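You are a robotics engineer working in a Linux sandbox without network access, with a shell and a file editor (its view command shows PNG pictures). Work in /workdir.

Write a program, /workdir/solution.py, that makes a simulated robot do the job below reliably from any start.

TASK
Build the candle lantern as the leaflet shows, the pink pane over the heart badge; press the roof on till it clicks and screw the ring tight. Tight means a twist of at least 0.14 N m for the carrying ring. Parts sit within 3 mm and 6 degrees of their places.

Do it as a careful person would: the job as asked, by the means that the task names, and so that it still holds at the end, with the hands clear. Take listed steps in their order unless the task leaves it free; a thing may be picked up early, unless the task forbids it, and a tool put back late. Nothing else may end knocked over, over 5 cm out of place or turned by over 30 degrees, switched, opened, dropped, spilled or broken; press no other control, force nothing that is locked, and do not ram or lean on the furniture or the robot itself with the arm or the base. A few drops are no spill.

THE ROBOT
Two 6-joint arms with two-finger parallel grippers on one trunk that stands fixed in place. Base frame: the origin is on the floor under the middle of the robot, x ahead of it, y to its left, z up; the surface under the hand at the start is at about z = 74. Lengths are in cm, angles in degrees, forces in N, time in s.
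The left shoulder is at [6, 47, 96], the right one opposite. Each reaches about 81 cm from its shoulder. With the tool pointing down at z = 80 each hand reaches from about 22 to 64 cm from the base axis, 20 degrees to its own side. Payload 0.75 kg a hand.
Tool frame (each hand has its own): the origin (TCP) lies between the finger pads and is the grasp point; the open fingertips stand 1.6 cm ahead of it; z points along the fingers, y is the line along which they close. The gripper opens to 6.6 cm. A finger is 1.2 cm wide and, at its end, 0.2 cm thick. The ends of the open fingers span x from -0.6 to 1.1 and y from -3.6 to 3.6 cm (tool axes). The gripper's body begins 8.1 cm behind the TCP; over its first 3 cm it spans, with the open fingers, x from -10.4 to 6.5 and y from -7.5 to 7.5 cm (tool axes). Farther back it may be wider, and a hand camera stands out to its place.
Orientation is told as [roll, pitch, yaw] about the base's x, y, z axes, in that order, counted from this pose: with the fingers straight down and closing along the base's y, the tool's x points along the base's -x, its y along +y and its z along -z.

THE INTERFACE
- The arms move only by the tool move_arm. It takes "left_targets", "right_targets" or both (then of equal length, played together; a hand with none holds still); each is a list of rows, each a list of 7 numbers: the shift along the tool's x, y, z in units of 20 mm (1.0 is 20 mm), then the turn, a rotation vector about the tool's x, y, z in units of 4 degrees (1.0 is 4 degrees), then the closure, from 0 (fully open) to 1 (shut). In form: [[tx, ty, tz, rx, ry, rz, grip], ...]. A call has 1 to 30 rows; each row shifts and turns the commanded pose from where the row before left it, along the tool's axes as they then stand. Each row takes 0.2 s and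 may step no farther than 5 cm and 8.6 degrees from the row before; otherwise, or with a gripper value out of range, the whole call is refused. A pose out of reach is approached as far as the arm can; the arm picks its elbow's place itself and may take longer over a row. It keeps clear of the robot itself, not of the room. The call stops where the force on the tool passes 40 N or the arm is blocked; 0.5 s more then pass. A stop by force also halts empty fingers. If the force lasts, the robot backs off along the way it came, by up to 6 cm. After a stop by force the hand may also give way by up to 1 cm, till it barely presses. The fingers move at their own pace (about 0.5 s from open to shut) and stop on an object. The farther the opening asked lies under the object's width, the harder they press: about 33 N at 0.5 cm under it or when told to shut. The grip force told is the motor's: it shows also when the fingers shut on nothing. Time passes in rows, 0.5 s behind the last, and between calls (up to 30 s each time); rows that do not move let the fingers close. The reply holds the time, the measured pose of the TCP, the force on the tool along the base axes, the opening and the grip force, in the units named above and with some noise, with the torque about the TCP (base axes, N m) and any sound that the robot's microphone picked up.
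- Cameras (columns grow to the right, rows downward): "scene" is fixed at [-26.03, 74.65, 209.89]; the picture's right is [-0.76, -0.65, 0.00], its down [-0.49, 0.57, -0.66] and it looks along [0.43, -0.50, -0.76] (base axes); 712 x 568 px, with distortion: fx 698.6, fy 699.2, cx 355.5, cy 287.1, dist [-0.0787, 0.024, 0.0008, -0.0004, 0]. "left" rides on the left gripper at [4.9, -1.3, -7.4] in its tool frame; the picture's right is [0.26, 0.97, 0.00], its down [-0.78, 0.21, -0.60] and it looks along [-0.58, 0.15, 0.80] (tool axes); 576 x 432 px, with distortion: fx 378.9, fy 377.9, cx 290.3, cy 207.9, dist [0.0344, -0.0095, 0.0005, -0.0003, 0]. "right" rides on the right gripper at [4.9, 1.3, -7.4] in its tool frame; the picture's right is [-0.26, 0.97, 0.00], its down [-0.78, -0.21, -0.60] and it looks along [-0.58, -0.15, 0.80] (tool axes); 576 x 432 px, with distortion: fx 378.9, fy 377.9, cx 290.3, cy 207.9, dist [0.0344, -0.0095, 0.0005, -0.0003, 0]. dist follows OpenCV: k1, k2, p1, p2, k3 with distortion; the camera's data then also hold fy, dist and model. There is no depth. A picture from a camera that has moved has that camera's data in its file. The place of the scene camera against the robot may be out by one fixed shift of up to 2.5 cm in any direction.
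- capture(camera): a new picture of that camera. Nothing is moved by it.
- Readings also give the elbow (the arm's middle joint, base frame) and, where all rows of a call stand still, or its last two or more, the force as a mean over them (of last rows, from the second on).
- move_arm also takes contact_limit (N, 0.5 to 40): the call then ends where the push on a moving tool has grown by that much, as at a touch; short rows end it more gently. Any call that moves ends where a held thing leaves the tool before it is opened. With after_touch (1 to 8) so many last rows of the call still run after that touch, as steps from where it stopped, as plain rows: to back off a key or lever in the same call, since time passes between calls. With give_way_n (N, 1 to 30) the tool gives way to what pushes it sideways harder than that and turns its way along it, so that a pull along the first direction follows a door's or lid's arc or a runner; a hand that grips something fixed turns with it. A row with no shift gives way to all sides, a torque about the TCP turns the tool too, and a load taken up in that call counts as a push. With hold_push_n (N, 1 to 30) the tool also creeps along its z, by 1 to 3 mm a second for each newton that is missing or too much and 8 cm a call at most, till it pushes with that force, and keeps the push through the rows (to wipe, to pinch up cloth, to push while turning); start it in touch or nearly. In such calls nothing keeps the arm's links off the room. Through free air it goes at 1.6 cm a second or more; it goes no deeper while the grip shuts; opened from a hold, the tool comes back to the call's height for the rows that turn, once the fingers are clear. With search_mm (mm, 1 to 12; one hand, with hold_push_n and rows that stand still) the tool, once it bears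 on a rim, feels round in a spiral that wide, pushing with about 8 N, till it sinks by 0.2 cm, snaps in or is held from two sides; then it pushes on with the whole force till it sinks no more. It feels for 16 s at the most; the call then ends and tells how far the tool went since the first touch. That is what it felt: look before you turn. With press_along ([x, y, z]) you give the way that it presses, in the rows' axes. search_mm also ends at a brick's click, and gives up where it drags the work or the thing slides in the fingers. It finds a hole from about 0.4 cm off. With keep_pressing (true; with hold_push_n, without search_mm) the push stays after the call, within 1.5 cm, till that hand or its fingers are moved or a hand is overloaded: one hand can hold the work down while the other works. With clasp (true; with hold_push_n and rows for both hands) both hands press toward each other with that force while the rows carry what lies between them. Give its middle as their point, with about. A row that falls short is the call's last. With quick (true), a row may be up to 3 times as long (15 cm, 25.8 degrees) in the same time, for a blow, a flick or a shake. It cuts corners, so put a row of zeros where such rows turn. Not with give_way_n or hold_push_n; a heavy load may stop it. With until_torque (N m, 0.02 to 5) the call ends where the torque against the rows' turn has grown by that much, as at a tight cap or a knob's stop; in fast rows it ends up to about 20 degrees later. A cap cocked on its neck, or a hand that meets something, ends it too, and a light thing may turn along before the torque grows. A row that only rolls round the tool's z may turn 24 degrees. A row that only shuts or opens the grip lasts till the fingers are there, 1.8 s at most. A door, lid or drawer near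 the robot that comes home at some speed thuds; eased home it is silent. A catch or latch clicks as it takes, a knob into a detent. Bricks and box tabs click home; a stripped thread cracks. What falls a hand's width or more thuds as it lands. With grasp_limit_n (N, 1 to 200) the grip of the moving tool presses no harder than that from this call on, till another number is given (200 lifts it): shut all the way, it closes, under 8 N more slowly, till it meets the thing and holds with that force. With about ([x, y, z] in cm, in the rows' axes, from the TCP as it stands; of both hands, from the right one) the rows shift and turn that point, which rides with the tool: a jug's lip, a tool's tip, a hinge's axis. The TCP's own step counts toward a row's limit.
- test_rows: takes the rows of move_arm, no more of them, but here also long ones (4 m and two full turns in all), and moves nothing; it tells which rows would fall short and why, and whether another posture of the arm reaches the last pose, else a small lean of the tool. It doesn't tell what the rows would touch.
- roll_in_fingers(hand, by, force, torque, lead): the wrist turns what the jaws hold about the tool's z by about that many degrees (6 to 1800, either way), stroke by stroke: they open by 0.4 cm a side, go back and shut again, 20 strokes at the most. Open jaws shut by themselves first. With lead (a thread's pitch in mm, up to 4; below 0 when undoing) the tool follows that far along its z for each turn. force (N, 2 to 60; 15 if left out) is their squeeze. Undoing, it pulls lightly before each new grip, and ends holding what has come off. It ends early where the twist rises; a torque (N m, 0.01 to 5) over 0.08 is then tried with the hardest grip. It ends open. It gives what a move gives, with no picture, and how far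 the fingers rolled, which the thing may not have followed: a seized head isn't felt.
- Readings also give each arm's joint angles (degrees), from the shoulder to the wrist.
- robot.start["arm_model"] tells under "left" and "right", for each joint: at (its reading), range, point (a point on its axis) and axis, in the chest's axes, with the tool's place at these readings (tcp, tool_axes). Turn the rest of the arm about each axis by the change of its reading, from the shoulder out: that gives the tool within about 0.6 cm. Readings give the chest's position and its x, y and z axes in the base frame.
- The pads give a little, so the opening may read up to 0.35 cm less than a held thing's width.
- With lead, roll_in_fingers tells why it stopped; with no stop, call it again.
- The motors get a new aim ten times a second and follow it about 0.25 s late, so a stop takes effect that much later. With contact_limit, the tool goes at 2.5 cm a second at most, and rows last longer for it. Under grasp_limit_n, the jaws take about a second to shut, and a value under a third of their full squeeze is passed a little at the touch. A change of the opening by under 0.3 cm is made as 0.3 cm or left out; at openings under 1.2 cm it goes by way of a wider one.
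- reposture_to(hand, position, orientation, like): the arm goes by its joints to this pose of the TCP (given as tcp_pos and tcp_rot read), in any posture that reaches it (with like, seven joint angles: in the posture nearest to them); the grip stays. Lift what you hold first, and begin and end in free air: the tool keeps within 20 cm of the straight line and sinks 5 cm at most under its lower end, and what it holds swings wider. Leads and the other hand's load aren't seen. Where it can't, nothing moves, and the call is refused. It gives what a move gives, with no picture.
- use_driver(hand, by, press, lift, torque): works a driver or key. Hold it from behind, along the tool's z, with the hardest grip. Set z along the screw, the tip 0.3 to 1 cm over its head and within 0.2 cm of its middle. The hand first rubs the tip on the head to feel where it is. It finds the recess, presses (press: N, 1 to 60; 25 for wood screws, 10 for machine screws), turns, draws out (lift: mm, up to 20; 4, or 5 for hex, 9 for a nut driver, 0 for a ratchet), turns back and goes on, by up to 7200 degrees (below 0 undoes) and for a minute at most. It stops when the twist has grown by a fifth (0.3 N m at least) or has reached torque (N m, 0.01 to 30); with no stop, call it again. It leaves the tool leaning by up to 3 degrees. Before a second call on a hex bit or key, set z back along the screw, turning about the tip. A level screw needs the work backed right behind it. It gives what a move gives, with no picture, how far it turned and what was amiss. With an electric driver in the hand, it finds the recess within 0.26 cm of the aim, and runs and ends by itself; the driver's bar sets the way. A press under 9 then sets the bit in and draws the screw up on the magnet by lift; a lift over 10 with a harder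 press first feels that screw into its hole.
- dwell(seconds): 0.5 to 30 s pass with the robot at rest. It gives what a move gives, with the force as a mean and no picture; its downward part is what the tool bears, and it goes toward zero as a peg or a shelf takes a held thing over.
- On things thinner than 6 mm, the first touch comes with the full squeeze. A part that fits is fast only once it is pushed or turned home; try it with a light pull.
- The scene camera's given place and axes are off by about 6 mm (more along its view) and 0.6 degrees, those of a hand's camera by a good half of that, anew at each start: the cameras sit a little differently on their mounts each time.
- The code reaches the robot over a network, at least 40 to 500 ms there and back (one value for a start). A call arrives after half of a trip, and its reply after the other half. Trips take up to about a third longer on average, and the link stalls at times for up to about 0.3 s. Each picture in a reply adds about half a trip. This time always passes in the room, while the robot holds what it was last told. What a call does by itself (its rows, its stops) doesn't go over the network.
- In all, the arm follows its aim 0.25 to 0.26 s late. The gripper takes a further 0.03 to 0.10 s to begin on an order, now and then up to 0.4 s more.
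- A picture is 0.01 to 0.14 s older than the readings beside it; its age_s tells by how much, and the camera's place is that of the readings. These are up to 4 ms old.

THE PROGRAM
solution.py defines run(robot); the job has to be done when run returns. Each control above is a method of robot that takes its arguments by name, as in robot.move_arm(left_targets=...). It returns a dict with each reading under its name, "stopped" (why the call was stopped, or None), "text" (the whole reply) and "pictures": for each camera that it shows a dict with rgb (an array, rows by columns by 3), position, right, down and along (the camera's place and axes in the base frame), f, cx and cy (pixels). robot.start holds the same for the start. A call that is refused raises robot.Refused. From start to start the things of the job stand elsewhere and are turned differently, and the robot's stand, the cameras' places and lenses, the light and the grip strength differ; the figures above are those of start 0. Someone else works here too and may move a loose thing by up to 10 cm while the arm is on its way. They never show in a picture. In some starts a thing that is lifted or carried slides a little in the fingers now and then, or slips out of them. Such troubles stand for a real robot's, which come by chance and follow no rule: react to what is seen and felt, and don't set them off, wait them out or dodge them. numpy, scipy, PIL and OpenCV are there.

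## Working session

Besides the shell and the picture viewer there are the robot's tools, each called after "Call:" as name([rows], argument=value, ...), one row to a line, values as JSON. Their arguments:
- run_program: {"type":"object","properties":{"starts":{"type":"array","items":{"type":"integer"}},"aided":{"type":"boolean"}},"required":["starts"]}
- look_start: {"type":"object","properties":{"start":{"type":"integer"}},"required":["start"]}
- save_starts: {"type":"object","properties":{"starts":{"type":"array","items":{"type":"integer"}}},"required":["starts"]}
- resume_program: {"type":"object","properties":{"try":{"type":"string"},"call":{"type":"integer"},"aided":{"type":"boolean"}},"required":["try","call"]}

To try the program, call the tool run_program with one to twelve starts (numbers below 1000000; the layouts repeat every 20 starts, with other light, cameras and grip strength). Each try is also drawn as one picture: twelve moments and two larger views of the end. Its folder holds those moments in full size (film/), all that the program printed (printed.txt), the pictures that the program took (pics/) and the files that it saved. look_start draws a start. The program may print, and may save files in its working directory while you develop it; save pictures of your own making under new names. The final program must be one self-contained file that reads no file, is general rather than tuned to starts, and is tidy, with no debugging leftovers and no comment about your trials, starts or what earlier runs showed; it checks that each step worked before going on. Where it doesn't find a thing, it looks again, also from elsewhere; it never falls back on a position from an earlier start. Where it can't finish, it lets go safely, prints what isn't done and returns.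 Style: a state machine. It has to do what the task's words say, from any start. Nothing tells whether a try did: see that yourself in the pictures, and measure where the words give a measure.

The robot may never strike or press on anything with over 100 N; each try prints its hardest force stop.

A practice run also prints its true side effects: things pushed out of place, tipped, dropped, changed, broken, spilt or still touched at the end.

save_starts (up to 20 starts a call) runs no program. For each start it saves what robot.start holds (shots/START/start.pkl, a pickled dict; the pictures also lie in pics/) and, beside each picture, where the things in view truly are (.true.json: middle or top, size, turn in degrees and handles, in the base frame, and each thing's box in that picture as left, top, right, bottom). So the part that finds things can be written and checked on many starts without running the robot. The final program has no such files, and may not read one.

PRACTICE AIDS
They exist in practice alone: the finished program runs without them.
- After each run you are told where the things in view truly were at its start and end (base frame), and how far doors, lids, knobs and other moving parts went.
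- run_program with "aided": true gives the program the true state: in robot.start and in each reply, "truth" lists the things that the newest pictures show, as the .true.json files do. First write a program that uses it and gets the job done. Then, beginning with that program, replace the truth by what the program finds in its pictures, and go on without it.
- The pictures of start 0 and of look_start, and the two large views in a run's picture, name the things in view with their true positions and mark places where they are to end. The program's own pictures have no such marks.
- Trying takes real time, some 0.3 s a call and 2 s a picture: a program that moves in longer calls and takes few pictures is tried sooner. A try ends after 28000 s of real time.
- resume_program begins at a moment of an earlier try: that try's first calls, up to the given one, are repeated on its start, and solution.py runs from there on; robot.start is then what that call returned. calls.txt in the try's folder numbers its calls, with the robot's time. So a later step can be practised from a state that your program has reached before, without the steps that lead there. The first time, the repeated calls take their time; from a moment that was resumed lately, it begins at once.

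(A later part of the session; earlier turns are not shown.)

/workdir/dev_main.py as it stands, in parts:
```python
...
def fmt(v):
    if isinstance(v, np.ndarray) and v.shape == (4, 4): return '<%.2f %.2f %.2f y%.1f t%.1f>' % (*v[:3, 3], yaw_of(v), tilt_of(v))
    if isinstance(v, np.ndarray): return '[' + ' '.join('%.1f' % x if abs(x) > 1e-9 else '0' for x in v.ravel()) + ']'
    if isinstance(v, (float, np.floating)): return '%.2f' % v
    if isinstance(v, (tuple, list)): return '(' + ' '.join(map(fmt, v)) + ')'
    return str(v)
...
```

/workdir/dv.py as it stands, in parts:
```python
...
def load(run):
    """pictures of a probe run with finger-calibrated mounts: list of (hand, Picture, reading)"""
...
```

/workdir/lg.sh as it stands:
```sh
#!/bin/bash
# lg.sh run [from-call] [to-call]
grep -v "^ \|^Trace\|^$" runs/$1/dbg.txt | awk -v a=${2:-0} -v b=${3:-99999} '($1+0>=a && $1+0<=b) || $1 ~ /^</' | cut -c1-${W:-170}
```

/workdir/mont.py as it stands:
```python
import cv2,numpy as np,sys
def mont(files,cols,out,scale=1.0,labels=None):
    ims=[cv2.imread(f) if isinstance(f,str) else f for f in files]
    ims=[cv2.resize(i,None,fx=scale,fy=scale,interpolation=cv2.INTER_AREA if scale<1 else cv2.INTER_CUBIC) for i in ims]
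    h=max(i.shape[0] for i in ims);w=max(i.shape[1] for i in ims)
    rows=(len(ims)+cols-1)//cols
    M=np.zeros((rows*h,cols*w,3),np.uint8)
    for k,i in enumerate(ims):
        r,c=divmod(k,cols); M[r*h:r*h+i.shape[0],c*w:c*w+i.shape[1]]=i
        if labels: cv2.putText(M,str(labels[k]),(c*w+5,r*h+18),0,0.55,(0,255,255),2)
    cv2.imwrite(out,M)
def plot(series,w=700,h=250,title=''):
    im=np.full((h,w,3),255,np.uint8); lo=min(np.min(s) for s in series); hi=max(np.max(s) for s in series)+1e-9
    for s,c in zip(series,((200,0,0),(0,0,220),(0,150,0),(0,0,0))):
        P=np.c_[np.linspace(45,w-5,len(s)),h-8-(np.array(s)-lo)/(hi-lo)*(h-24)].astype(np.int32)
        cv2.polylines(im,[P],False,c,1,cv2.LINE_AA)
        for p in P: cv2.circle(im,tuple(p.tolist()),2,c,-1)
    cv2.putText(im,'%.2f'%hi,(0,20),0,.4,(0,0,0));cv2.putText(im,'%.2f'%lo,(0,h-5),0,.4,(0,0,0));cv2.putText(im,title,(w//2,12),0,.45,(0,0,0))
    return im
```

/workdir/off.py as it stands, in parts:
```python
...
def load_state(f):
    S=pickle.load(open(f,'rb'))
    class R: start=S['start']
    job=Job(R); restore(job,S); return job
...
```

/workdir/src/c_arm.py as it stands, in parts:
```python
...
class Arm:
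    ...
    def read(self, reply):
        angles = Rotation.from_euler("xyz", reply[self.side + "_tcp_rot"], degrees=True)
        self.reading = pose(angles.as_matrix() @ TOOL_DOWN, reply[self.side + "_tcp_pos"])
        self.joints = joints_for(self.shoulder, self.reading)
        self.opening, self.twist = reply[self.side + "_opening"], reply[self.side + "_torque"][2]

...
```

```bash
cd /workdir; W=190 ./lg.sh 022_start21 60 | grep -v "sight \|gauge \|anchor" | head -90
```

```text
63 166s == STATE fetch_part
67 174s inspect candle 2 (0.90 213 <36.89 -21.86 75.28 y0.9 t0.4>)
67 174s chosen candle 4.17 <36.87 -21.85 80.33 y0.0 t180.0> <31.98 -1.32 80.65 y0.0 t180.0> 3.80
70 180s last look candle (1.00 155 [0.7 -0.3 -0.1 -0.1 -0.2 -0.2])
73 186s closed 3.64 3.80 [0.7 1.2 0.4 0.3 -0.0 -0.4]
74 188s == STATE fit_candle
85 214s gauged [-0.8 -0.2 -0.9 -0.2 -0.4 0.1] [0.3 0.3 0.6 0.5 0.6 1.0]
92 227s hover [0.6 -0.3 2.6]
93 230s sunk [-0.2 0.2 -10.1]
94 232s seated -0.00
98 242s == STATE check_part
98 242s sits candle left False
100 247s sits candle right False
100 247s SITS candle False
100 247s == STATE fetch_part
104 255s inspect pink pane 2 (0.97 167 <49.92 23.23 75.10 y103.4 t0.6>)
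104 255s chosen pink pane 1.15 <50.02 23.21 83.90 y-127.5 t179.4> <33.02 2.59 84.40 y0.0 t180.0> 0.30
107 261s last look pink pane None
107 261s SETBACK the pink pane is no longer where it was
107 261s == STATE recover
108 267s == STATE check_frame
123 305s == STATE fetch_part
127 313s inspect pink pane 2 (0.89 168 <50.11 23.17 75.08 y103.4 t0.3>)
127 313s chosen pink pane 0.59 <50.16 23.17 83.88 y-86.3 t179.7> <32.99 2.54 84.40 y0.0 t180.0> 0.30
130 319s last look pink pane (1.00 90 [4.1 1.3 -0.0 -0.1 0.4 -0.1])
133 324s closed 0.18 0.30 [0.2 -0.1 0.8 -0.1 -0.1 -0.1]
134 327s == STATE fit_pane
144 354s gauged [0.4 0.7 -1.6 -0.3 -1.2 0.7] [0.5 0.6 0.8 0.5 0.5 0.6]
148 361s hover [0.1 -0.1 2.0]
149 363s sunk [-0.3 -0.6 -7.1]
151 369s seated -0.04
154 379s == STATE check_part
154 379s sits pink pane right False
156 384s sits pink pane left False
156 384s SITS pink pane False
156 384s == STATE fetch_part
160 392s inspect yellow pane 2 (0.81 159 <39.96 21.04 74.97 y103.5 t2.5>)
160 392s chosen yellow pane 3.04 <40.34 21.11 83.76 y-82.8 t177.5> <28.03 -0.33 84.40 y0.0 t180.0> 0.30
163 398s last look yellow pane None
163 398s SETBACK the yellow pane is no longer where it was
163 398s == STATE recover
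165 405s == STATE check_frame
180 443s == STATE fetch_part
184 451s inspect yellow pane 2 (0.84 164 <40.21 21.04 75.03 y103.5 t1.1>)
184 451s chosen yellow pane 0.87 <40.37 21.09 83.83 y91.4 t169.8> <28.03 -0.33 84.40 y75.5 t170.0> 0.30
187 458s last look yellow pane None
187 458s SETBACK the yellow pane is no longer where it was
187 458s == STATE recover
188 463s == STATE check_frame
203 503s == STATE fetch_part
207 512s inspect yellow pane 2 (0.81 158 <40.16 21.01 75.01 y103.5 t1.5>)
207 512s chosen yellow pane -2.24 <40.39 21.08 83.80 y-67.7 t160.0> <28.02 -0.35 84.40 y75.5 t160.0> 0.30
210 518s last look yellow pane (0.97 155 [-1.9 -0.4 0.0 0.0 -0.2 -0.1])
213 523s closed 0.20 0.30 [1.0 0.8 1.2 0.1 -0.3 -0.2]
214 525s == STATE fit_pane
220 542s gauged [-2.1 -2.9 1.9 -4.0 0.8 0.5] [0.6 1.1 1.0 0.8 0.5 0.6]
222 546s hover [-0.3 -0.3 3.1]
223 548s sunk [1.1 -1.5 -7.3]
225 554s seated -0.15
228 563s == STATE check_part
228 563s sits yellow pane right False
230 568s sits yellow pane left False
230 568s SITS yellow pane False
230 568s == STATE fetch_part
234 576s inspect blue pane 2 (0.97 193 <54.38 24.26 75.15 y104.1 t4.5>)
234 576s chosen blue pane 10.38 <55.07 24.37 83.93 y87.1 t150.1> <30.92 -5.29 84.40 y165.5 t150.0> 0.30
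237 582s last look blue pane None
237 582s SETBACK the blue pane is no longer where it was
237 582s == STATE recover
238 587s == STATE check_frame
253 626s == STATE fetch_part
257 633s inspect blue pane 2 (0.98 206 <54.35 24.21 75.24 y104.1 t4.7>)
257 633s chosen blue pane 7.54 <55.06 24.34 84.01 y-93.4 t149.9> <30.94 -5.29 84.40 y-14.3 t150.0> 0.30
260 640s last look blue pane (0.91 110 [0.4 -0.3 -0.0 -0.0 0.0 -0.7])
264 647s closed 0.20 0.30 [1.4 1.3 0.2 0.2 -0.3 -0.3]
265 649s == STATE fit_pane
268 658s REPLY move_arm None {'heard': 'thud, thud'}
275 674s SETBACK the frame is not where it was
275 674s == STATE recover
277 682s == STATE check_frame
291 715s SETBACK the frame is not in sight
291 715s == STATE recover
291 715s == STATE check_frame
305 747s SETBACK the frame is not in sight
305 747s == STATE recover
305 747s == STATE check_frame
319 778s SETBACK the frame is not in sight
319 778s == STATE recover
319 778s == STATE check_frame
333 812s SETBACK the frame is not in sight
```

View /workdir/runs/022_start21/film.png

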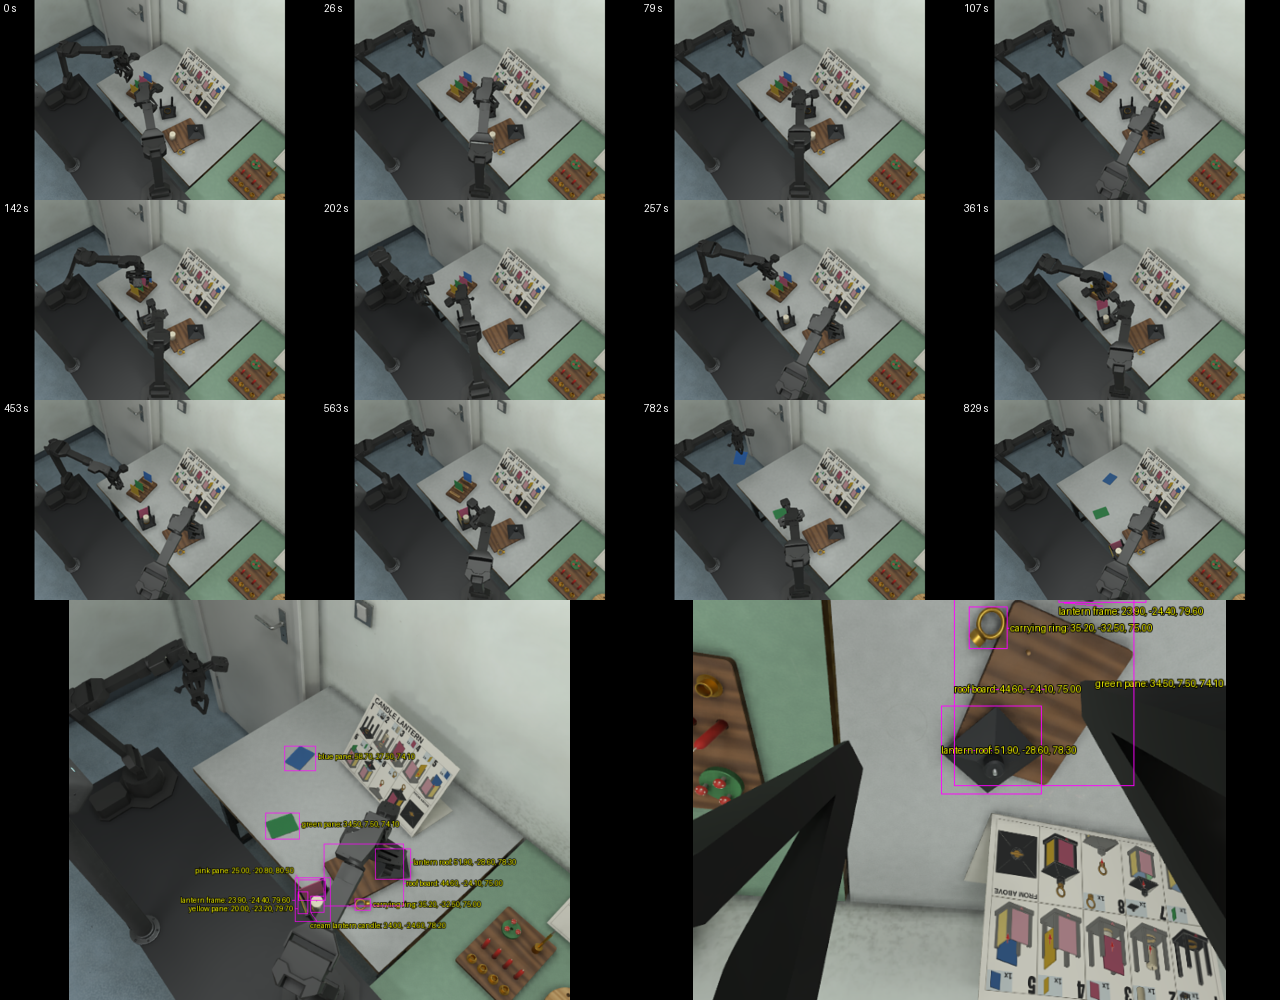

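```bash
cd /workdir && W=220 ./lg.sh 022_start21 0 62 | grep "all\|move" ; cat > p3.py <<'E'
from off import *
job=load_state('runs/022_start21/state_265.pkl'); a=job.left
print({n:fmt(t.place) for n,t in job.things.items() if t.place is not None})
L=pickle.load(open('runs/022_start21/log.pkl','rb'))
for n,name,k,r in L:
    if 258<n<272:
        s='left' if 'left_targets' in k else 'right'; a=getattr(job,s)
        a.read(r); T=a.tool
        print(n,s,len(k[s+'_targets']),r['time_s'],fmt(T),'op %.2f'%a.opening,r[s+'_contact_force'],a.joints.round(0),r.get('heard'))
E
python p3.py; ls runs/022_start21/film runs/022_start21/pics | tail -50 | tr '\n' ' '
```

```text
20 40s all ((frame <47.70 -5.10 74.00 y60.4 t0.0>) (roof <50.81 -29.36 75.17 y51.1 t0.7>) (ring <36.05 -34.46 75.07 y-157.9 t92.2>) (candle <36.47 -22.14 75.31 y-1.1 t1.7>) (pink p <49.93 22.99 76.38 y102.0 t1.2>) (yello
38 97s all ((frame <47.90 -4.70 74.00 y61.3 t0.0>) (roof <51.14 -28.84 75.07 y51.7 t1.5>) (ring <36.48 -34.19 75.08 y-156.1 t102.1>) (candle <36.78 -21.89 75.25 y-0.7 t0.3>) (pink p <49.52 23.53 76.38 y102.9 t1.7>) (yell
38 97s move right <47.90 -4.70 74.00 y151.3 t0.0> <31.00 -1.00 74.00 y166.3 t0.0> 55.86
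{'frame': '<31.94 -1.37 74.00 y165.7 t0.0>', 'roof': '<51.14 -28.84 75.07 y51.7 t1.5>', 'ring': '<36.48 -34.19 75.08 y-156.1 t102.1>', 'candle': '<31.94 -1.37 75.60 y165.7 t0.0>', 'pink pane': '<32.94 2.56 75.60 y165.7 t0.0>', 'yellow pane': '<28.01 -0.37 75.60 y75.7 t0.0>', 'blue pane': '<54.50 24.41 77.92 y-77.2 t4.7>', 'green pane': '<44.94 22.75 74.72 y105.4 t4.4>', 'pane board': '<47.12 23.00 74.13 y102.8 t0.6>', 'roof board': '<43.82 -24.35 74.01 y77.6 t0.1>', 'leaflet': '<65.90 -4.50 74.00 y-98.0 t0.0>', 'next table': '<24.00 -51.00 74.00 y0.0 t0.0>'}
259 left 21 640.1 <54.63 26.83 88.19 y-96.6 t149.6> op 1.95 [-1.2, 0.4, 0.1] [-13.  32.  82. -27.  61.  74.] None
261 left 5 642.3 <54.83 25.10 85.77 y-95.2 t149.7> op 1.95 [-5.0, 1.4, -1.0] [-15.  35.  81. -28.  58.  75.] None
262 left 6 644.2 <55.27 24.30 84.06 y-93.6 t149.9> op 1.95 [-0.6, -0.9, -0.9] [-16.  38.  81. -28.  56.  75.] None
263 left 4 645.8 <55.07 24.39 84.03 y-95.4 t150.2> op 1.95 [-1.7, 0.6, -0.7] [-16.  37.  81. -28.  56.  75.] None
264 left 2 647.1 <55.24 24.44 84.03 y-93.3 t150.1> op 0.20 [2.4, -0.4, 0.6] [-16.  37.  81. -28.  56.  76.] None
265 left 7 649.4 <55.20 24.54 86.73 y-94.9 t150.7> op 0.20 [6.5, -1.9, -4.9] [-16.  35.  79. -26.  60.  73.] None
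266 left 6 651.5 <55.26 24.71 94.24 y-95.0 t151.1> op 0.20 [0.1, -0.7, -4.1] [-16.  31.  71. -23.  70.  66.] None
267 left 21 656.4 <30.87 -5.12 99.83 y-11.6 t150.0> op 0.21 [-2.2, 9.7, -5.9] [-74.  37.  51.  32.  78. -61.] None
268 left 5 658.1 <31.45 -5.27 96.44 y-16.3 t149.6> op 0.18 [-1.3, 3.7, -1.9] [-74.  37.  58.  32.  71. -66.] thud, thud
269 right 17 662.4 <6.86 -12.61 100.06 y18.3 t139.6> op 6.60 [-0.4, 2.1, 0.0] [110.  -3. 114. -43.  73. 105.] None
270 right 5 664.1 <10.34 -11.42 95.82 y22.0 t139.7> op 6.60 [-1.0, 2.6, -1.0] [104.   0. 120. -46.  61. 107.] None
320_right.json 320_right.png 324_right.json 324_right.png 326_right.json 326_right.png 328_right.json 328_right.png 332_right.json 332_right.png 334_right.json 334_right.png 336_right.json 336_right.png 339_right.json 339_right.png 341_right.json 341_right.png 343_right.json 343_right.png 346_right.json 346_right.png 349_right.json 349_right.png 351_right.json 351_right.png 354_right.json 354_right.png 356_right.json 356_right.png 358_right.json 358_right.png 361_right.json 361_right.png 363_right.json 363_right.png 365_right.json 365_right.png 369_right.json 369_right.png 371_right.json 371_right.png 373_right.json 373_right.png 376_right.json 376_right.png 378_right.json 378_right.png 380_right.json 380_right.png 
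```

```bash
cd /workdir && grep -h "pane\b" t1.txt | grep -v board | awk '{print}' | head -8 | cut -c1-150; grep -h " pane " t1.txt | grep -v board | sed 's/.*\] \(\S*\) \(\S*\) \[.*/\2/' | sort | uniq -c; ls runs/022_start21/s*take*.jpg; cat mont.py; cat > p3.py <<'E'
import cv2,glob,numpy as np
fs=['s107a','s163a','s187a','s210a','s237a','s260a']
ims=[cv2.resize(cv2.imread(glob.glob('runs/022_start21/%s*.jpg'%f)[0]),None,fx=.6,fy=.6,interpolation=cv2.INTER_AREA) for f in fs]
cv2.imwrite('v/a.png',np.vstack([np.hstack(ims[:3]),np.hstack(ims[3:])]))
E
python p3.py
```

```text
   pink pane [45.1, 24.0, 80.3] [7.3, 0.3, 10.0] -76.0 0 [75.3, 85.3] {}
   yellow pane [35.4, 21.6, 80.3] [7.3, 0.3, 10.0] -76.0 0 [75.3, 85.3] {}
   blue pane [50.0, 25.2, 80.3] [7.3, 0.3, 10.0] -76.0 0 [75.3, 85.3] {}
   green pane [40.3, 22.8, 80.3] [7.3, 0.3, 10.0] -76.0 0 [75.3, 85.3] {}
   pink pane [50.3, 23.9, 80.3] [7.3, 0.3, 10.0] -77.0 0 [75.3, 85.3] {}
   yellow pane [40.5, 21.7, 80.3] [7.3, 0.3, 10.0] -77.0 0 [75.3, 85.3] {}
   blue pane [55.1, 25.1, 80.3] [7.3, 0.3, 10.0] -77.0 0 [75.3, 85.3] {}
   green pane [45.4, 22.8, 80.3] [7.3, 0.3, 10.0] -77.0 0 [75.3, 85.3] {}
     80 0
runs/022_start21/s041a_take.jpg
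runs/022_start21/s070a_take.jpg
runs/022_start21/s107a_take.jpg
runs/022_start21/s130a_take.jpg
runs/022_start21/s163a_take.jpg
runs/022_start21/s187a_take.jpg
runs/022_start21/s210a_take.jpg
runs/022_start21/s237a_take.jpg
runs/022_start21/s260a_take.jpg
import cv2,numpy as np,sys
def mont(files,cols,out,scale=1.0,labels=None):
    ims=[cv2.imread(f) if isinstance(f,str) else f for f in files]
    ims=[cv2.resize(i,None,fx=scale,fy=scale,interpolation=cv2.INTER_AREA if scale<1 else cv2.INTER_CUBIC) for i in ims]
    h=max(i.shape[0] for i in ims);w=max(i.shape[1] for i in ims)
    rows=(len(ims)+cols-1)//cols
    M=np.zeros((rows*h,cols*w,3),np.uint8)
    for k,i in enumerate(ims):
        r,c=divmod(k,cols); M[r*h:r*h+i.shape[0],c*w:c*w+i.shape[1]]=i
        if labels: cv2.putText(M,str(labels[k]),(c*w+5,r*h+18),0,0.55,(0,255,255),2)
    cv2.imwrite(out,M)
def plot(series,w=700,h=250,title=''):
    im=np.full((h,w,3),255,np.uint8); lo=min(np.min(s) for s in series); hi=max(np.max(s) for s in series)+1e-9
    for s,c in zip(series,((200,0,0),(0,0,220),(0,150,0),(0,0,0))):
        P=np.c_[np.linspace(45,w-5,len(s)),h-8-(np.array(s)-lo)/(hi-lo)*(h-24)].astype(np.int32)
        cv2.polylines(im,[P],False,c,1,cv2.LINE_AA)
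        for p in P: cv2.circle(im,tuple(p.tolist()),2,c,-1)
    cv2.putText(im,'%.2f'%hi,(0,20),0,.4,(0,0,0));cv2.putText(im,'%.2f'%lo,(0,h-5),0,.4,(0,0,0));cv2.putText(im,title,(w//2,12),0,.45,(0,0,0))
    return im
```

View /workdir/v/a.png

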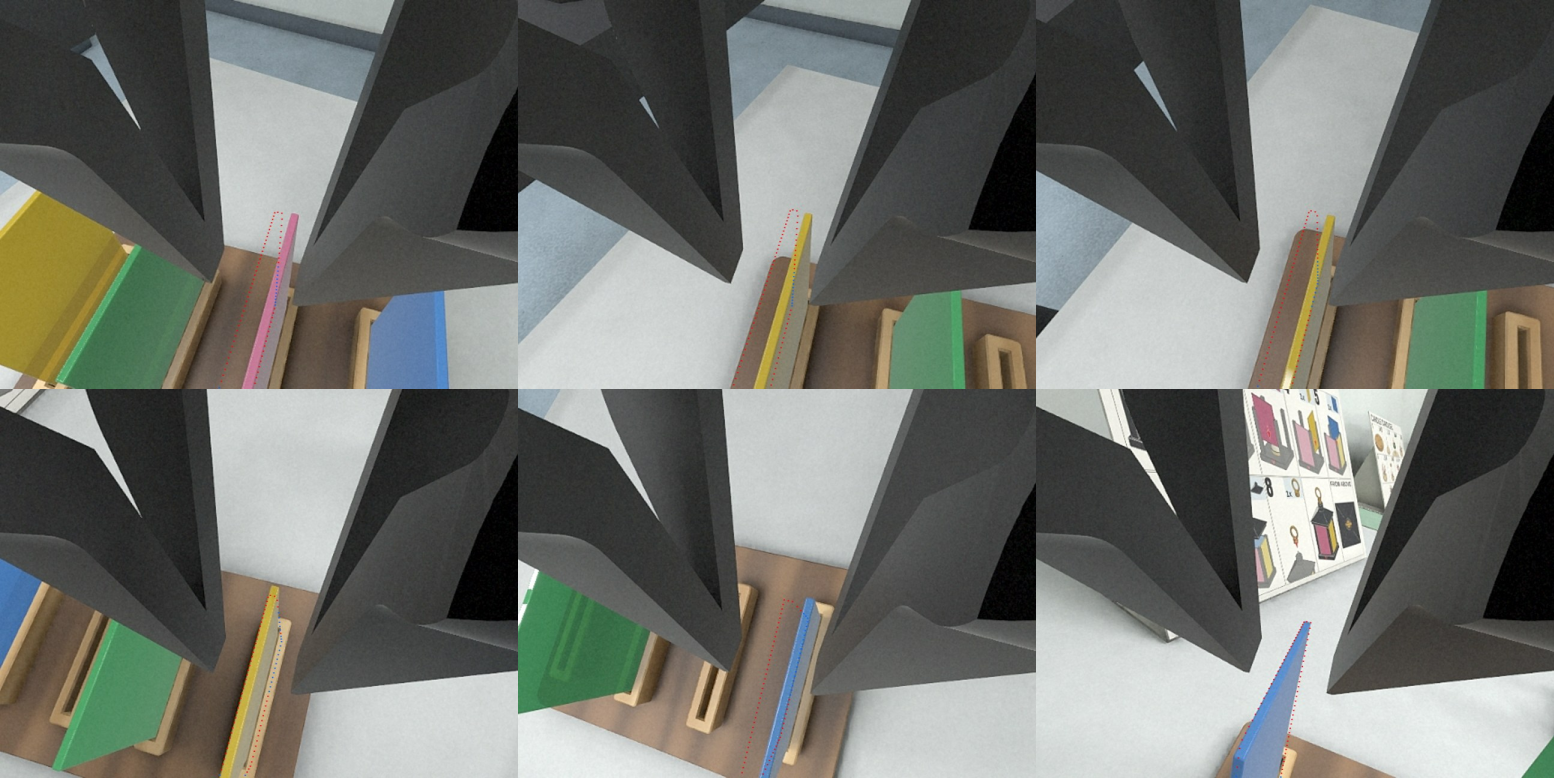

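```bash
cd /workdir && for s in 21 22 23 24 25 27 28 29 30 31 32 38; do echo "== $s"; grep "inspect\|last look" runs/022_start$s/dbg.txt | grep "pane\|roof\|candle" | awk '/inspect/{match($0,/ t[0-9.]+>/); printf "%s%s ", substr($4,1,2), substr($0,RSTART+1,RLENGTH-2)} /last look/{match($0,/\[[^ ]+ [^ ]+/); if (RSTART) printf "%s]; ", substr($0,RSTART,RLENGTH); else printf "None; "}'; echo; done
```

```text
== 21
cat0.4 [0.7 -0.3]; pit0.6 None; pit0.3 [4.1 1.3]; yet2.5 None; yet1.1 None; yet1.5 [-1.9 -0.4]; blt4.5 None; blt4.7 [0.4 -0.3]; 
== 22
cat90.4 [0.8 -0.1]; cat0.2 [0.4 0.6]; pit0.7 [-1.2 0.1]; yet0.3 [-0.7 0.1]; blt0.2 [-0.7 0.4]; grt0.1 [-0.7 0.3]; rot8.8 [-1.1 -1.0]; ro ro ro ro ro ro ro ro ro ro ro ro 
== 23
cat0.4 [-0.0 0.2]; pit0.2 [0.3 0.2]; yet0.2 [0.0 -0.3]; blt0.1 [0.6 -0.1]; grt0.1 [0.3 -0.2]; rot0.3 [-0.2 0.3]; 
== 24
cat0.2 [0.4 0.7]; pit0.5 [-0.5 0.6]; yet0.2 [-0.0 0.3]; blt0.1 [-0.5 0.4]; grt0.3 [0.4 -0.2]; rot6.3 [-0.1 0.7]; 
== 25
cat0.3 [0.3 0.5]; pit0.2 [-0.5 -0.2]; yet0.1 [-0.3 -0.0]; blt0.5 [0.1 0.0]; grt0.7 [-0.5 -0.0]; rot0.3 [-1.5 -0.8]; 
== 27
cat0.3 [-0.9 0.0]; pit0.4 [-0.7 0.1]; yet0.9 [-1.1 -0.0]; blt0.2 [-0.1 0.0]; grt0.6 [-0.6 -0.0]; rot0.2 [-0.3 1.1]; 
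== 28
cat91.4 [0.3 -0.7]; cat90.0 [-0.2 0.9]; cat1.1 [-0.6 -0.0]; pit0.1 [0.3 -0.1]; yet0.1 [0.1 -0.1]; blt0.1 [0.3 0.3]; grt0.0 [0.2 0.1]; rot0.4 [0.3 -0.7]; 
== 29
cat89.7 [-0.8 -0.9]; cat89.0 [-0.2 1.3]; cat0.1 [0.3 0.3]; pit0.5 [-0.4 0.4]; yet0.5 [0.0 -0.3]; blt0.7 [-0.3 0.5]; grt0.3 [-0.1 0.5]; rot0.5 [-0.4 -0.1]; 
== 30
cat91.9 [2.1 1.0]; cat0.2 [-0.7 -0.1]; pit0.3 [0.0 -0.0]; yet0.3 [0.0 -0.3]; blt3.9 [-1.5 0.5]; grt0.2 [0.4 -0.2]; rot0.5 [2.0 -0.5]; 
== 31
cat0.2 [0.9 -0.1]; pit0.6 [-1.1 -0.1]; yet0.2 [-0.8 0.3]; blt0.4 [-0.9 0.5]; grt0.2 [-0.9 0.3]; rot0.6 [1.3 0.5]; 
== 32
cat0.7 [0.0 -0.1]; pit0.2 [0.1 0.7]; yet0.1 [-0.0 -0.7]; blt0.0 [0.4 0.9]; grt0.3 [0.9 0.4]; rot0.4 [0.8 0.5]; 
== 38
cat90.1 [-0.4 -1.8]; cat90.0 [-0.8 -0.7]; cat90.3 [1.8 0.9]; cat0.3 [0.7 -0.3]; pit0.3 pit0.2 pit0.6 pit0.3 pit0.9 pit0.5 
```

```bash
cd /workdir && for s in 23 24; do echo "== $s"; n=$(grep -n "inspect ring" runs/022_start$s/dbg.txt | head -1 | cut -d: -f1); tail -n +$n runs/022_start$s/dbg.txt | grep -v "sight\|== STATE\|gauge \|REPLY" | cut -c1-150 | head -42; done
```

```text
== 23
285 647s inspect ring 2 (0.72 192 <45.97 -10.49 76.59 y174.4 t124.1>)
285 647s chosen ring -6.63 <37.50 -21.17 76.99 y90.0 t132.0> <36.90 -19.66 78.78 y150.0 t136.0> 3.55
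285 647s chosen ring -6.74 <38.02 -20.91 77.05 y120.0 t138.0> <37.50 -20.75 78.65 y-90.0 t130.0> 3.55
285 647s chosen ring -3.24 <38.69 -20.69 76.79 y-30.0 t150.0> <45.50 -22.50 78.99 y90.0 t118.0> 3.55
285 647s chosen ring 2.42 <38.87 -20.00 76.79 y0.0 t150.0> <45.50 -22.50 78.99 y90.0 t118.0> 3.55
285 647s chosen ring 8.36 <38.69 -19.31 76.79 y30.0 t150.0> <45.50 -22.50 78.99 y90.0 t118.0> 3.55
285 647s chosen ring 6.93 <38.19 -18.81 76.79 y60.0 t150.0> <45.50 -22.50 78.99 y90.0 t118.0> 3.55
285 647s chosen ring -7.00 <36.59 -19.48 77.05 y-30.0 t138.0> <37.50 -20.75 78.65 y-90.0 t130.0> 3.55
285 647s chosen ring -3.78 <36.45 -20.00 77.05 y-0.0 t138.0> <37.50 -20.75 78.65 y-90.0 t130.0> 3.55
285 647s chosen ring 1.74 <46.69 -38.69 75.59 y-30.0 t150.0> <45.50 -22.50 78.99 y90.0 t118.0> 3.55
285 647s chosen ring 6.53 <46.87 -38.00 75.59 y0.0 t150.0> <45.50 -22.50 78.99 y90.0 t118.0> 3.55
285 647s chosen ring 21.87 <46.04 -10.30 77.43 y-128.1 t170.6> <36.31 -17.94 77.27 y120.0 t167.0> 2.04
288 659s last look ring (0.66 105 [0.4 -0.5 0.1 -0.2 0.4 0.9])
293 668s closed 1.89 2.04 [1.2 0.6 -2.8 0.2 -0.3 0.1]
306 699s inspect ring 2 (0.62 197 <36.44 -18.13 76.29 y20.7 t101.8>)
306 699s chosen ring -6.63 <37.50 -21.17 76.99 y90.0 t132.0> <36.90 -19.66 78.78 y150.0 t136.0> 3.55
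306 699s chosen ring -6.74 <38.02 -20.91 77.05 y120.0 t138.0> <37.50 -20.75 78.65 y-90.0 t130.0> 3.55
306 699s chosen ring -3.24 <38.69 -20.69 76.79 y-30.0 t150.0> <45.50 -22.50 78.99 y90.0 t118.0> 3.55
306 699s chosen ring 2.42 <38.87 -20.00 76.79 y0.0 t150.0> <45.50 -22.50 78.99 y90.0 t118.0> 3.55
306 699s chosen ring 8.36 <38.69 -19.31 76.79 y30.0 t150.0> <45.50 -22.50 78.99 y90.0 t118.0> 3.55
306 699s chosen ring 6.93 <38.19 -18.81 76.79 y60.0 t150.0> <45.50 -22.50 78.99 y90.0 t118.0> 3.55
306 699s chosen ring -7.00 <36.59 -19.48 77.05 y-30.0 t138.0> <37.50 -20.75 78.65 y-90.0 t130.0> 3.55
306 699s chosen ring -3.78 <36.45 -20.00 77.05 y-0.0 t138.0> <37.50 -20.75 78.65 y-90.0 t130.0> 3.55
306 699s chosen ring 1.74 <46.69 -38.69 75.59 y-30.0 t150.0> <45.50 -22.50 78.99 y90.0 t118.0> 3.55
306 699s chosen ring 6.53 <46.87 -38.00 75.59 y0.0 t150.0> <45.50 -22.50 78.99 y90.0 t118.0> 3.55
306 699s chosen ring -5.99 <36.84 -18.80 77.25 y112.0 t177.9> <37.01 -21.42 77.34 y-120.0 t165.3> 2.04
309 710s last look ring (0.77 138 [0.4 -1.2 -0.3 0.8 0.2 0.6])
315 721s closed 1.91 2.04 [0.5 0.9 -1.8 -0.0 0.0 0.0]
326 745s inspect ring 2 (0.63 192 <36.36 -22.05 76.38 y154.2 t105.2>)
326 745s chosen ring -6.63 <37.50 -21.17 76.99 y90.0 t132.0> <36.90 -19.66 78.78 y150.0 t136.0> 3.55
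326 745s chosen ring -6.74 <38.02 -20.91 77.05 y120.0 t138.0> <37.50 -20.75 78.65 y-90.0 t130.0> 3.55
326 745s chosen ring -3.24 <38.69 -20.69 76.79 y-30.0 t150.0> <45.50 -22.50 78.99 y90.0 t118.0> 3.55
326 745s chosen ring 2.42 <38.87 -20.00 76.79 y0.0 t150.0> <45.50 -22.50 78.99 y90.0 t118.0> 3.55
326 745s chosen ring 8.36 <38.69 -19.31 76.79 y30.0 t150.0> <45.50 -22.50 78.99 y90.0 t118.0> 3.55
326 745s chosen ring 6.93 <38.19 -18.81 76.79 y60.0 t150.0> <45.50 -22.50 78.99 y90.0 t118.0> 3.55
326 745s chosen ring -7.00 <36.59 -19.48 77.05 y-30.0 t138.0> <37.50 -20.75 78.65 y-90.0 t130.0> 3.55
326 745s chosen ring -3.78 <36.45 -20.00 77.05 y-0.0 t138.0> <37.50 -20.75 78.65 y-90.0 t130.0> 3.55
326 745s chosen ring 1.74 <46.69 -38.69 75.59 y-30.0 t150.0> <45.50 -22.50 78.99 y90.0 t118.0> 3.55
326 745s chosen ring 6.53 <46.87 -38.00 75.59 y0.0 t150.0> <45.50 -22.50 78.99 y90.0 t118.0> 3.55
326 745s chosen ring -6.07 <37.09 -21.30 77.18 y-6.4 t162.4> <36.87 -18.91 77.28 y-60.0 t168.0> 2.04
329 753s last look ring (0.80 131 [0.3 0.6 -0.2 0.4 0.7 2.9])
333 761s closed 1.90 2.04 [0.3 -0.1 -0.9 -0.0 -0.1 -0.0]
== 24
271 580s inspect ring 2 (0.63 180 <34.88 -34.94 74.89 y-135.0 t96.1>)
271 580s chosen ring -7.00 <40.00 -27.05 77.05 y90.0 t138.0> <39.35 -25.63 78.65 y150.0 t130.0> 3.55
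271 580s chosen ring -6.65 <40.52 -26.91 77.05 y120.0 t138.0> <39.35 -25.63 78.65 y150.0 t130.0> 3.55
271 580s chosen ring -3.16 <41.19 -26.69 76.79 y-30.0 t150.0> <34.25 -20.43 78.99 y120.0 t118.0> 3.55
271 580s chosen ring 0.89 <41.37 -26.00 76.79 y0.0 t150.0> <34.25 -20.43 78.99 y120.0 t118.0> 3.55
271 580s chosen ring 3.35 <41.19 -25.31 76.79 y30.0 t150.0> <34.25 -20.43 78.99 y120.0 t118.0> 3.55
271 580s chosen ring 1.26 <40.69 -24.81 76.79 y60.0 t150.0> <34.25 -20.43 78.99 y120.0 t118.0> 3.55
271 580s chosen ring -2.85 <40.00 -24.63 76.79 y90.0 t150.0> <34.25 -20.43 78.99 y120.0 t118.0> 3.55
271 580s chosen ring -6.42 <39.48 -25.09 77.05 y-60.0 t138.0> <39.35 -25.63 78.65 y150.0 t130.0> 3.55
271 580s chosen ring -7.00 <39.09 -25.48 77.05 y-30.0 t138.0> <39.35 -25.63 78.65 y150.0 t130.0> 3.55
271 580s chosen ring 7.34 <38.53 -26.00 76.70 y-180.0 t144.0> <34.20 -20.35 79.09 y120.0 t124.0> 3.55
271 580s chosen ring -3.92 <35.06 -35.05 75.73 y-35.4 t161.0> <40.21 -28.38 77.24 y5.6 t160.8> 2.04
274 589s last look ring (0.69 101 [-1.4 0.2 -0.3 -0.0 -0.2 0.2])
280 598s closed 1.85 2.04 [0.5 0.4 -1.5 -0.3 -0.0 -0.2]
291 619s inspect ring 2 (0.76 201 <40.62 -27.88 76.32 y-172.9 t105.6>)
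291 619s chosen ring -7.00 <40.00 -27.05 77.05 y90.0 t138.0> <39.35 -25.63 78.65 y150.0 t130.0> 3.55
291 619s chosen ring -6.65 <40.52 -26.91 77.05 y120.0 t138.0> <39.35 -25.63 78.65 y150.0 t130.0> 3.55
291 619s chosen ring -3.16 <41.19 -26.69 76.79 y-30.0 t150.0> <34.25 -20.43 78.99 y120.0 t118.0> 3.55
291 619s chosen ring 0.89 <41.37 -26.00 76.79 y0.0 t150.0> <34.25 -20.43 78.99 y120.0 t118.0> 3.55
291 619s chosen ring 3.35 <41.19 -25.31 76.79 y30.0 t150.0> <34.25 -20.43 78.99 y120.0 t118.0> 3.55
291 619s chosen ring 1.26 <40.69 -24.81 76.79 y60.0 t150.0> <34.25 -20.43 78.99 y120.0 t118.0> 3.55
291 619s chosen ring -2.85 <40.00 -24.63 76.79 y90.0 t150.0> <34.25 -20.43 78.99 y120.0 t118.0> 3.55
291 619s chosen ring -6.42 <39.48 -25.09 77.05 y-60.0 t138.0> <39.35 -25.63 78.65 y150.0 t130.0> 3.55
291 619s chosen ring -7.00 <39.09 -25.48 77.05 y-30.0 t138.0> <39.35 -25.63 78.65 y150.0 t130.0> 3.55
291 619s chosen ring 7.34 <38.53 -26.00 76.70 y-180.0 t144.0> <34.20 -20.35 79.09 y120.0 t124.0> 3.55
291 619s chosen ring -7.37 <40.61 -26.83 77.11 y116.6 t163.9> <39.13 -26.96 77.25 y162.8 t160.9> 2.04
294 626s last look ring (0.76 133 [-0.8 0.1 0.0 0.0 0.5 1.9])
299 634s closed 1.88 2.04 [0.4 1.2 -2.6 0.1 -0.1 0.2]
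310 653s inspect ring 2 (0.64 181 <38.93 -27.79 76.28 y155.2 t105.3>)
310 653s chosen ring -7.00 <40.00 -27.05 77.05 y90.0 t138.0> <39.35 -25.63 78.65 y150.0 t130.0> 3.55
310 653s chosen ring -6.65 <40.52 -26.91 77.05 y120.0 t138.0> <39.35 -25.63 78.65 y150.0 t130.0> 3.55
310 653s chosen ring -3.16 <41.19 -26.69 76.79 y-30.0 t150.0> <34.25 -20.43 78.99 y120.0 t118.0> 3.55
310 653s chosen ring 0.89 <41.37 -26.00 76.79 y0.0 t150.0> <34.25 -20.43 78.99 y120.0 t118.0> 3.55
310 653s chosen ring 3.35 <41.19 -25.31 76.79 y30.0 t150.0> <34.25 -20.43 78.99 y120.0 t118.0> 3.55
310 653s chosen ring 1.26 <40.69 -24.81 76.79 y60.0 t150.0> <34.25 -20.43 78.99 y120.0 t118.0> 3.55
310 653s chosen ring -2.85 <40.00 -24.63 76.79 y90.0 t150.0> <34.25 -20.43 78.99 y120.0 t118.0> 3.55
310 653s chosen ring -6.42 <39.48 -25.09 77.05 y-60.0 t138.0> <39.35 -25.63 78.65 y150.0 t130.0> 3.55
310 653s chosen ring -7.00 <39.09 -25.48 77.05 y-30.0 t138.0> <39.35 -25.63 78.65 y150.0 t130.0> 3.55
310 653s chosen ring 7.34 <38.53 -26.00 76.70 y-180.0 t144.0> <34.20 -20.35 79.09 y120.0 t124.0> 3.55
310 653s chosen ring -7.10 <39.45 -26.89 77.08 y89.3 t164.0> <39.13 -26.96 77.25 y162.8 t160.9> 2.04
313 660s last look ring (0.72 118 [-0.6 0.3 0.1 0.4 0.5 2.3])
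319 670s closed 1.88 2.04 [-0.0 1.0 -2.0 0.1 -0.0 0.1]
```

```bash
cd /workdir && cat > ringlog.py <<'E'
import sys,re
for d in sys.argv[1:]:
    print('==',d); out=[];cur=None
    for l in open('runs/%s/dbg.txt'%d):
        w=l.split()
        if 'inspect ring' in l:
            m=re.search(r'<(.*?)>',l); cur=[w[0]+' '+(' '.join(m[1].split()[2:]) if m else 'none')]; out.append(cur); ch=None
        elif cur is not None:
            if 'chosen ring' in l: ch=l
            if 'last look' in l and 'ring' in l:
                g=re.findall(r'<(.*?)>',ch); cur.append('g%s z%s %s>%s'%(ch.split()[-1],g[0].split()[2],g[0].split()[-1],g[1].split()[-1]))
            if ' closed ' in l: cur.append('c%s dz%s'%(w[3],w[7]))
            if 'SETBACK' in l: cur.append(w[0]+('LEFT' if 'left the tool' in l else ' '.join(w[3:8])))
            if 'STATE fit_ring' in l or 'STATE screw' in l: cur.append(w[-1])
    for c in out[:int(__import__('os').environ.get('N',9))]: print('  ',' | '.join(c))
    print('   n=',len(out))
E
python ringlog.py 022_start{23,24,25,27,28,29,30,31,32}
```

```text
== 022_start23
   285 76.59 y174.4 t124.1 | g2.04 z77.43 t170.6>t167.0 | c1.89 dz-2.8
   306 76.29 y20.7 t101.8 | g2.04 z77.25 t177.9>t165.3 | c1.91 dz-1.8
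   326 76.38 y154.2 t105.2 | g2.04 z77.18 t162.4>t168.0 | c1.90 dz-0.9
   344 76.30 y20.6 t102.8 | g2.04 z77.24 t176.8>t165.3 | c1.90 dz-1.0
   363 76.35 y155.9 t105.8 | g2.04 z77.13 t161.6>t168.0 | c1.90 dz-0.6
   382 76.35 y19.3 t102.6 | g2.04 z77.30 t177.6>t165.3 | c1.91 dz-1.2
   403 76.41 y153.9 t105.3 | g2.04 z77.20 t162.4>t168.0 | c1.90 dz-0.5
   421 76.25 y18.0 t101.6 | g2.04 z77.21 t177.9>t165.3 | c1.89 dz-1.3 | 429LEFT
   450 76.32 y31.9 t102.1 | g2.04 z77.17 t165.9>t168.0 | c1.90 dz-1.6
   n= 77
== 022_start24
   271 74.89 y-135.0 t96.1 | g2.04 z75.73 t161.0>t160.8 | c1.85 dz-1.5
   291 76.32 y-172.9 t105.6 | g2.04 z77.11 t163.9>t160.9 | c1.88 dz-2.6
   310 76.28 y155.2 t105.3 | g2.04 z77.08 t164.0>t160.9 | c1.88 dz-2.0
   330 76.30 y157.0 t105.0 | g2.04 z77.10 t164.0>t160.9 | c1.88 dz-0.4 | 338LEFT
   359 76.41 y147.5 t108.6 | g2.04 z77.26 t171.0>t165.3 | c1.85 dz-1.7
   378 76.29 y51.7 t104.2 | g2.04 z77.11 t165.1>t160.9 | c1.82 dz-2.2
   397 76.30 y79.8 t104.3 | g2.04 z77.28 t163.0>t168.0 | c1.90 dz-1.0
   415 76.24 y28.7 t100.9 | g2.04 z77.12 t168.4>t168.0 | c1.88 dz-1.0
   436 76.22 y13.9 t102.1 | g2.04 z77.22 t167.6>t160.9 | c1.76 dz-1.5
   n= 46
== 022_start25
   386 75.55 y-106.8 t93.1 | g2.04 z76.49 t165.2>t180.0 | c0.00 dz2.7 | 396the fingers missed the ring
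   416 74.62 y-163.5 t82.6 | 416the ring lies where the
   431 none
   439 none
   441 none
   443 none | 457the ring is not to
   473 none
   475 none
   477 none
   n= 24
== 022_start27
   375 76.46 y-94.7 t122.1 | g2.04 z77.29 t147.8>t168.0 | c1.90 dz-0.4
   395 76.45 y20.5 t105.4 | g2.04 z77.40 t176.4>t165.3 | c1.90 dz-2.4
   417 76.25 y-44.2 t105.4 | g2.04 z77.20 t176.5>t165.3 | c1.89 dz-1.6 | 425LEFT
   446 76.21 y-39.9 t104.6 | g2.04 z77.16 t177.3>t165.3 | c1.88 dz-2.4
   465 76.25 y-35.1 t105.6 | g2.04 z77.20 t173.8>t180.0 | c1.88 dz-0.4 | 475LEFT
   496 76.21 y-48.5 t108.0 | g2.04 z77.15 t173.6>t165.3 | c1.90 dz0.3 | 507LEFT
   528 76.22 y-53.4 t104.2 | g2.04 z77.17 t177.1>t165.3 | c1.90 dz-2.1
   546 76.23 y-44.7 t102.6 | g2.04 z77.19 t178.0>t165.3 | c1.89 dz-0.4
   564 76.31 y-19.1 t102.9 | g2.04 z77.27 t175.9>t165.3 | c1.89 dz-1.7
   n= 29
== 022_start28
   330 none | 356the ring is not to | 396the ring is not to | 436the ring is not to | 476the ring is not to | 516the ring is not to | 556the ring is not to
   n= 1
== 022_start29
   377 none
   383 76.81 y78.7 t122.9 | g2.04 z77.42 t159.0>t165.3 | c1.85 dz-1.2
   403 75.45 y63.7 t104.6 | g3.55 z75.65 t147.2>t118.0 | c3.46 dz1.2
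   424 75.25 y4.3 t2.2 | g3.40 z78.30 t177.8>t180.0 | c3.27 dz0.1 | fit_ring | screw_ring
   n= 4
== 022_start30
   302 76.31 y-147.4 t98.8 | g2.04 z77.30 t170.6>t165.3 | c1.90 dz-1.9
   320 76.45 y51.6 t104.0 | g2.04 z77.43 t163.4>t168.0 | c1.90 dz-1.0
   338 76.47 y17.6 t106.5 | g2.04 z77.36 t174.5>t165.3 | c1.87 dz-1.3
   356 76.40 y107.4 t104.3 | g2.04 z77.21 t163.9>t168.0 | c1.90 dz-0.8
   375 76.49 y30.7 t106.9 | g2.04 z77.46 t162.8>t168.0 | c1.87 dz-2.3
   395 76.51 y22.6 t106.7 | g2.04 z77.48 t162.1>t168.0 | c1.87 dz-1.2
   416 76.41 y29.1 t106.5 | g2.04 z77.39 t163.4>t168.0 | c1.90 dz-2.7
   434 76.52 y27.9 t105.6 | g2.04 z77.50 t164.1>t168.0 | c1.87 dz-2.8
   452 76.46 y28.6 t105.7 | g2.04 z77.44 t164.2>t168.0 | c1.90 dz-1.5 | 460LEFT
   n= 31
== 022_start31
   268 76.45 y-26.8 t111.3 | g2.04 z77.38 t157.0>t168.0 | c1.86 dz-1.6
   286 75.15 y-178.8 t104.3 | g2.04 z75.97 t164.2>t168.0 | c1.86 dz-2.3
   305 75.07 y66.6 t105.4 | g2.04 z75.87 t164.6>t168.0 | c1.90 dz-1.0
   324 75.08 y61.2 t104.6 | g2.04 z75.89 t165.4>t168.0 | c1.90 dz-2.1 | 333LEFT
   354 75.15 y25.8 t107.4 | g2.04 z76.03 t174.3>t165.3 | c1.90 dz-2.0
   372 75.20 y127.1 t106.5 | g2.04 z75.97 t160.8>t168.0 | c1.90 dz-1.5
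   391 75.05 y51.6 t105.0 | g2.04 z75.85 t164.2>t160.9 | c1.86 dz-0.9
   409 76.35 y48.9 t103.9 | g2.04 z77.34 t165.4>t160.9 | c1.75 dz-2.0
   427 76.35 y50.7 t103.8 | g2.04 z77.17 t165.3>t160.9 | c1.90 dz-1.2
   n= 38
== 022_start32
   447 76.18 y63.8 t114.3 | g3.55 z75.84 t137.1>t118.0 | c3.44 dz0.3
   467 75.35 y8.0 t0.6 | g3.40 z78.40 t179.4>t180.0 | c3.25 dz-0.0 | fit_ring | screw_ring
   n= 2
```

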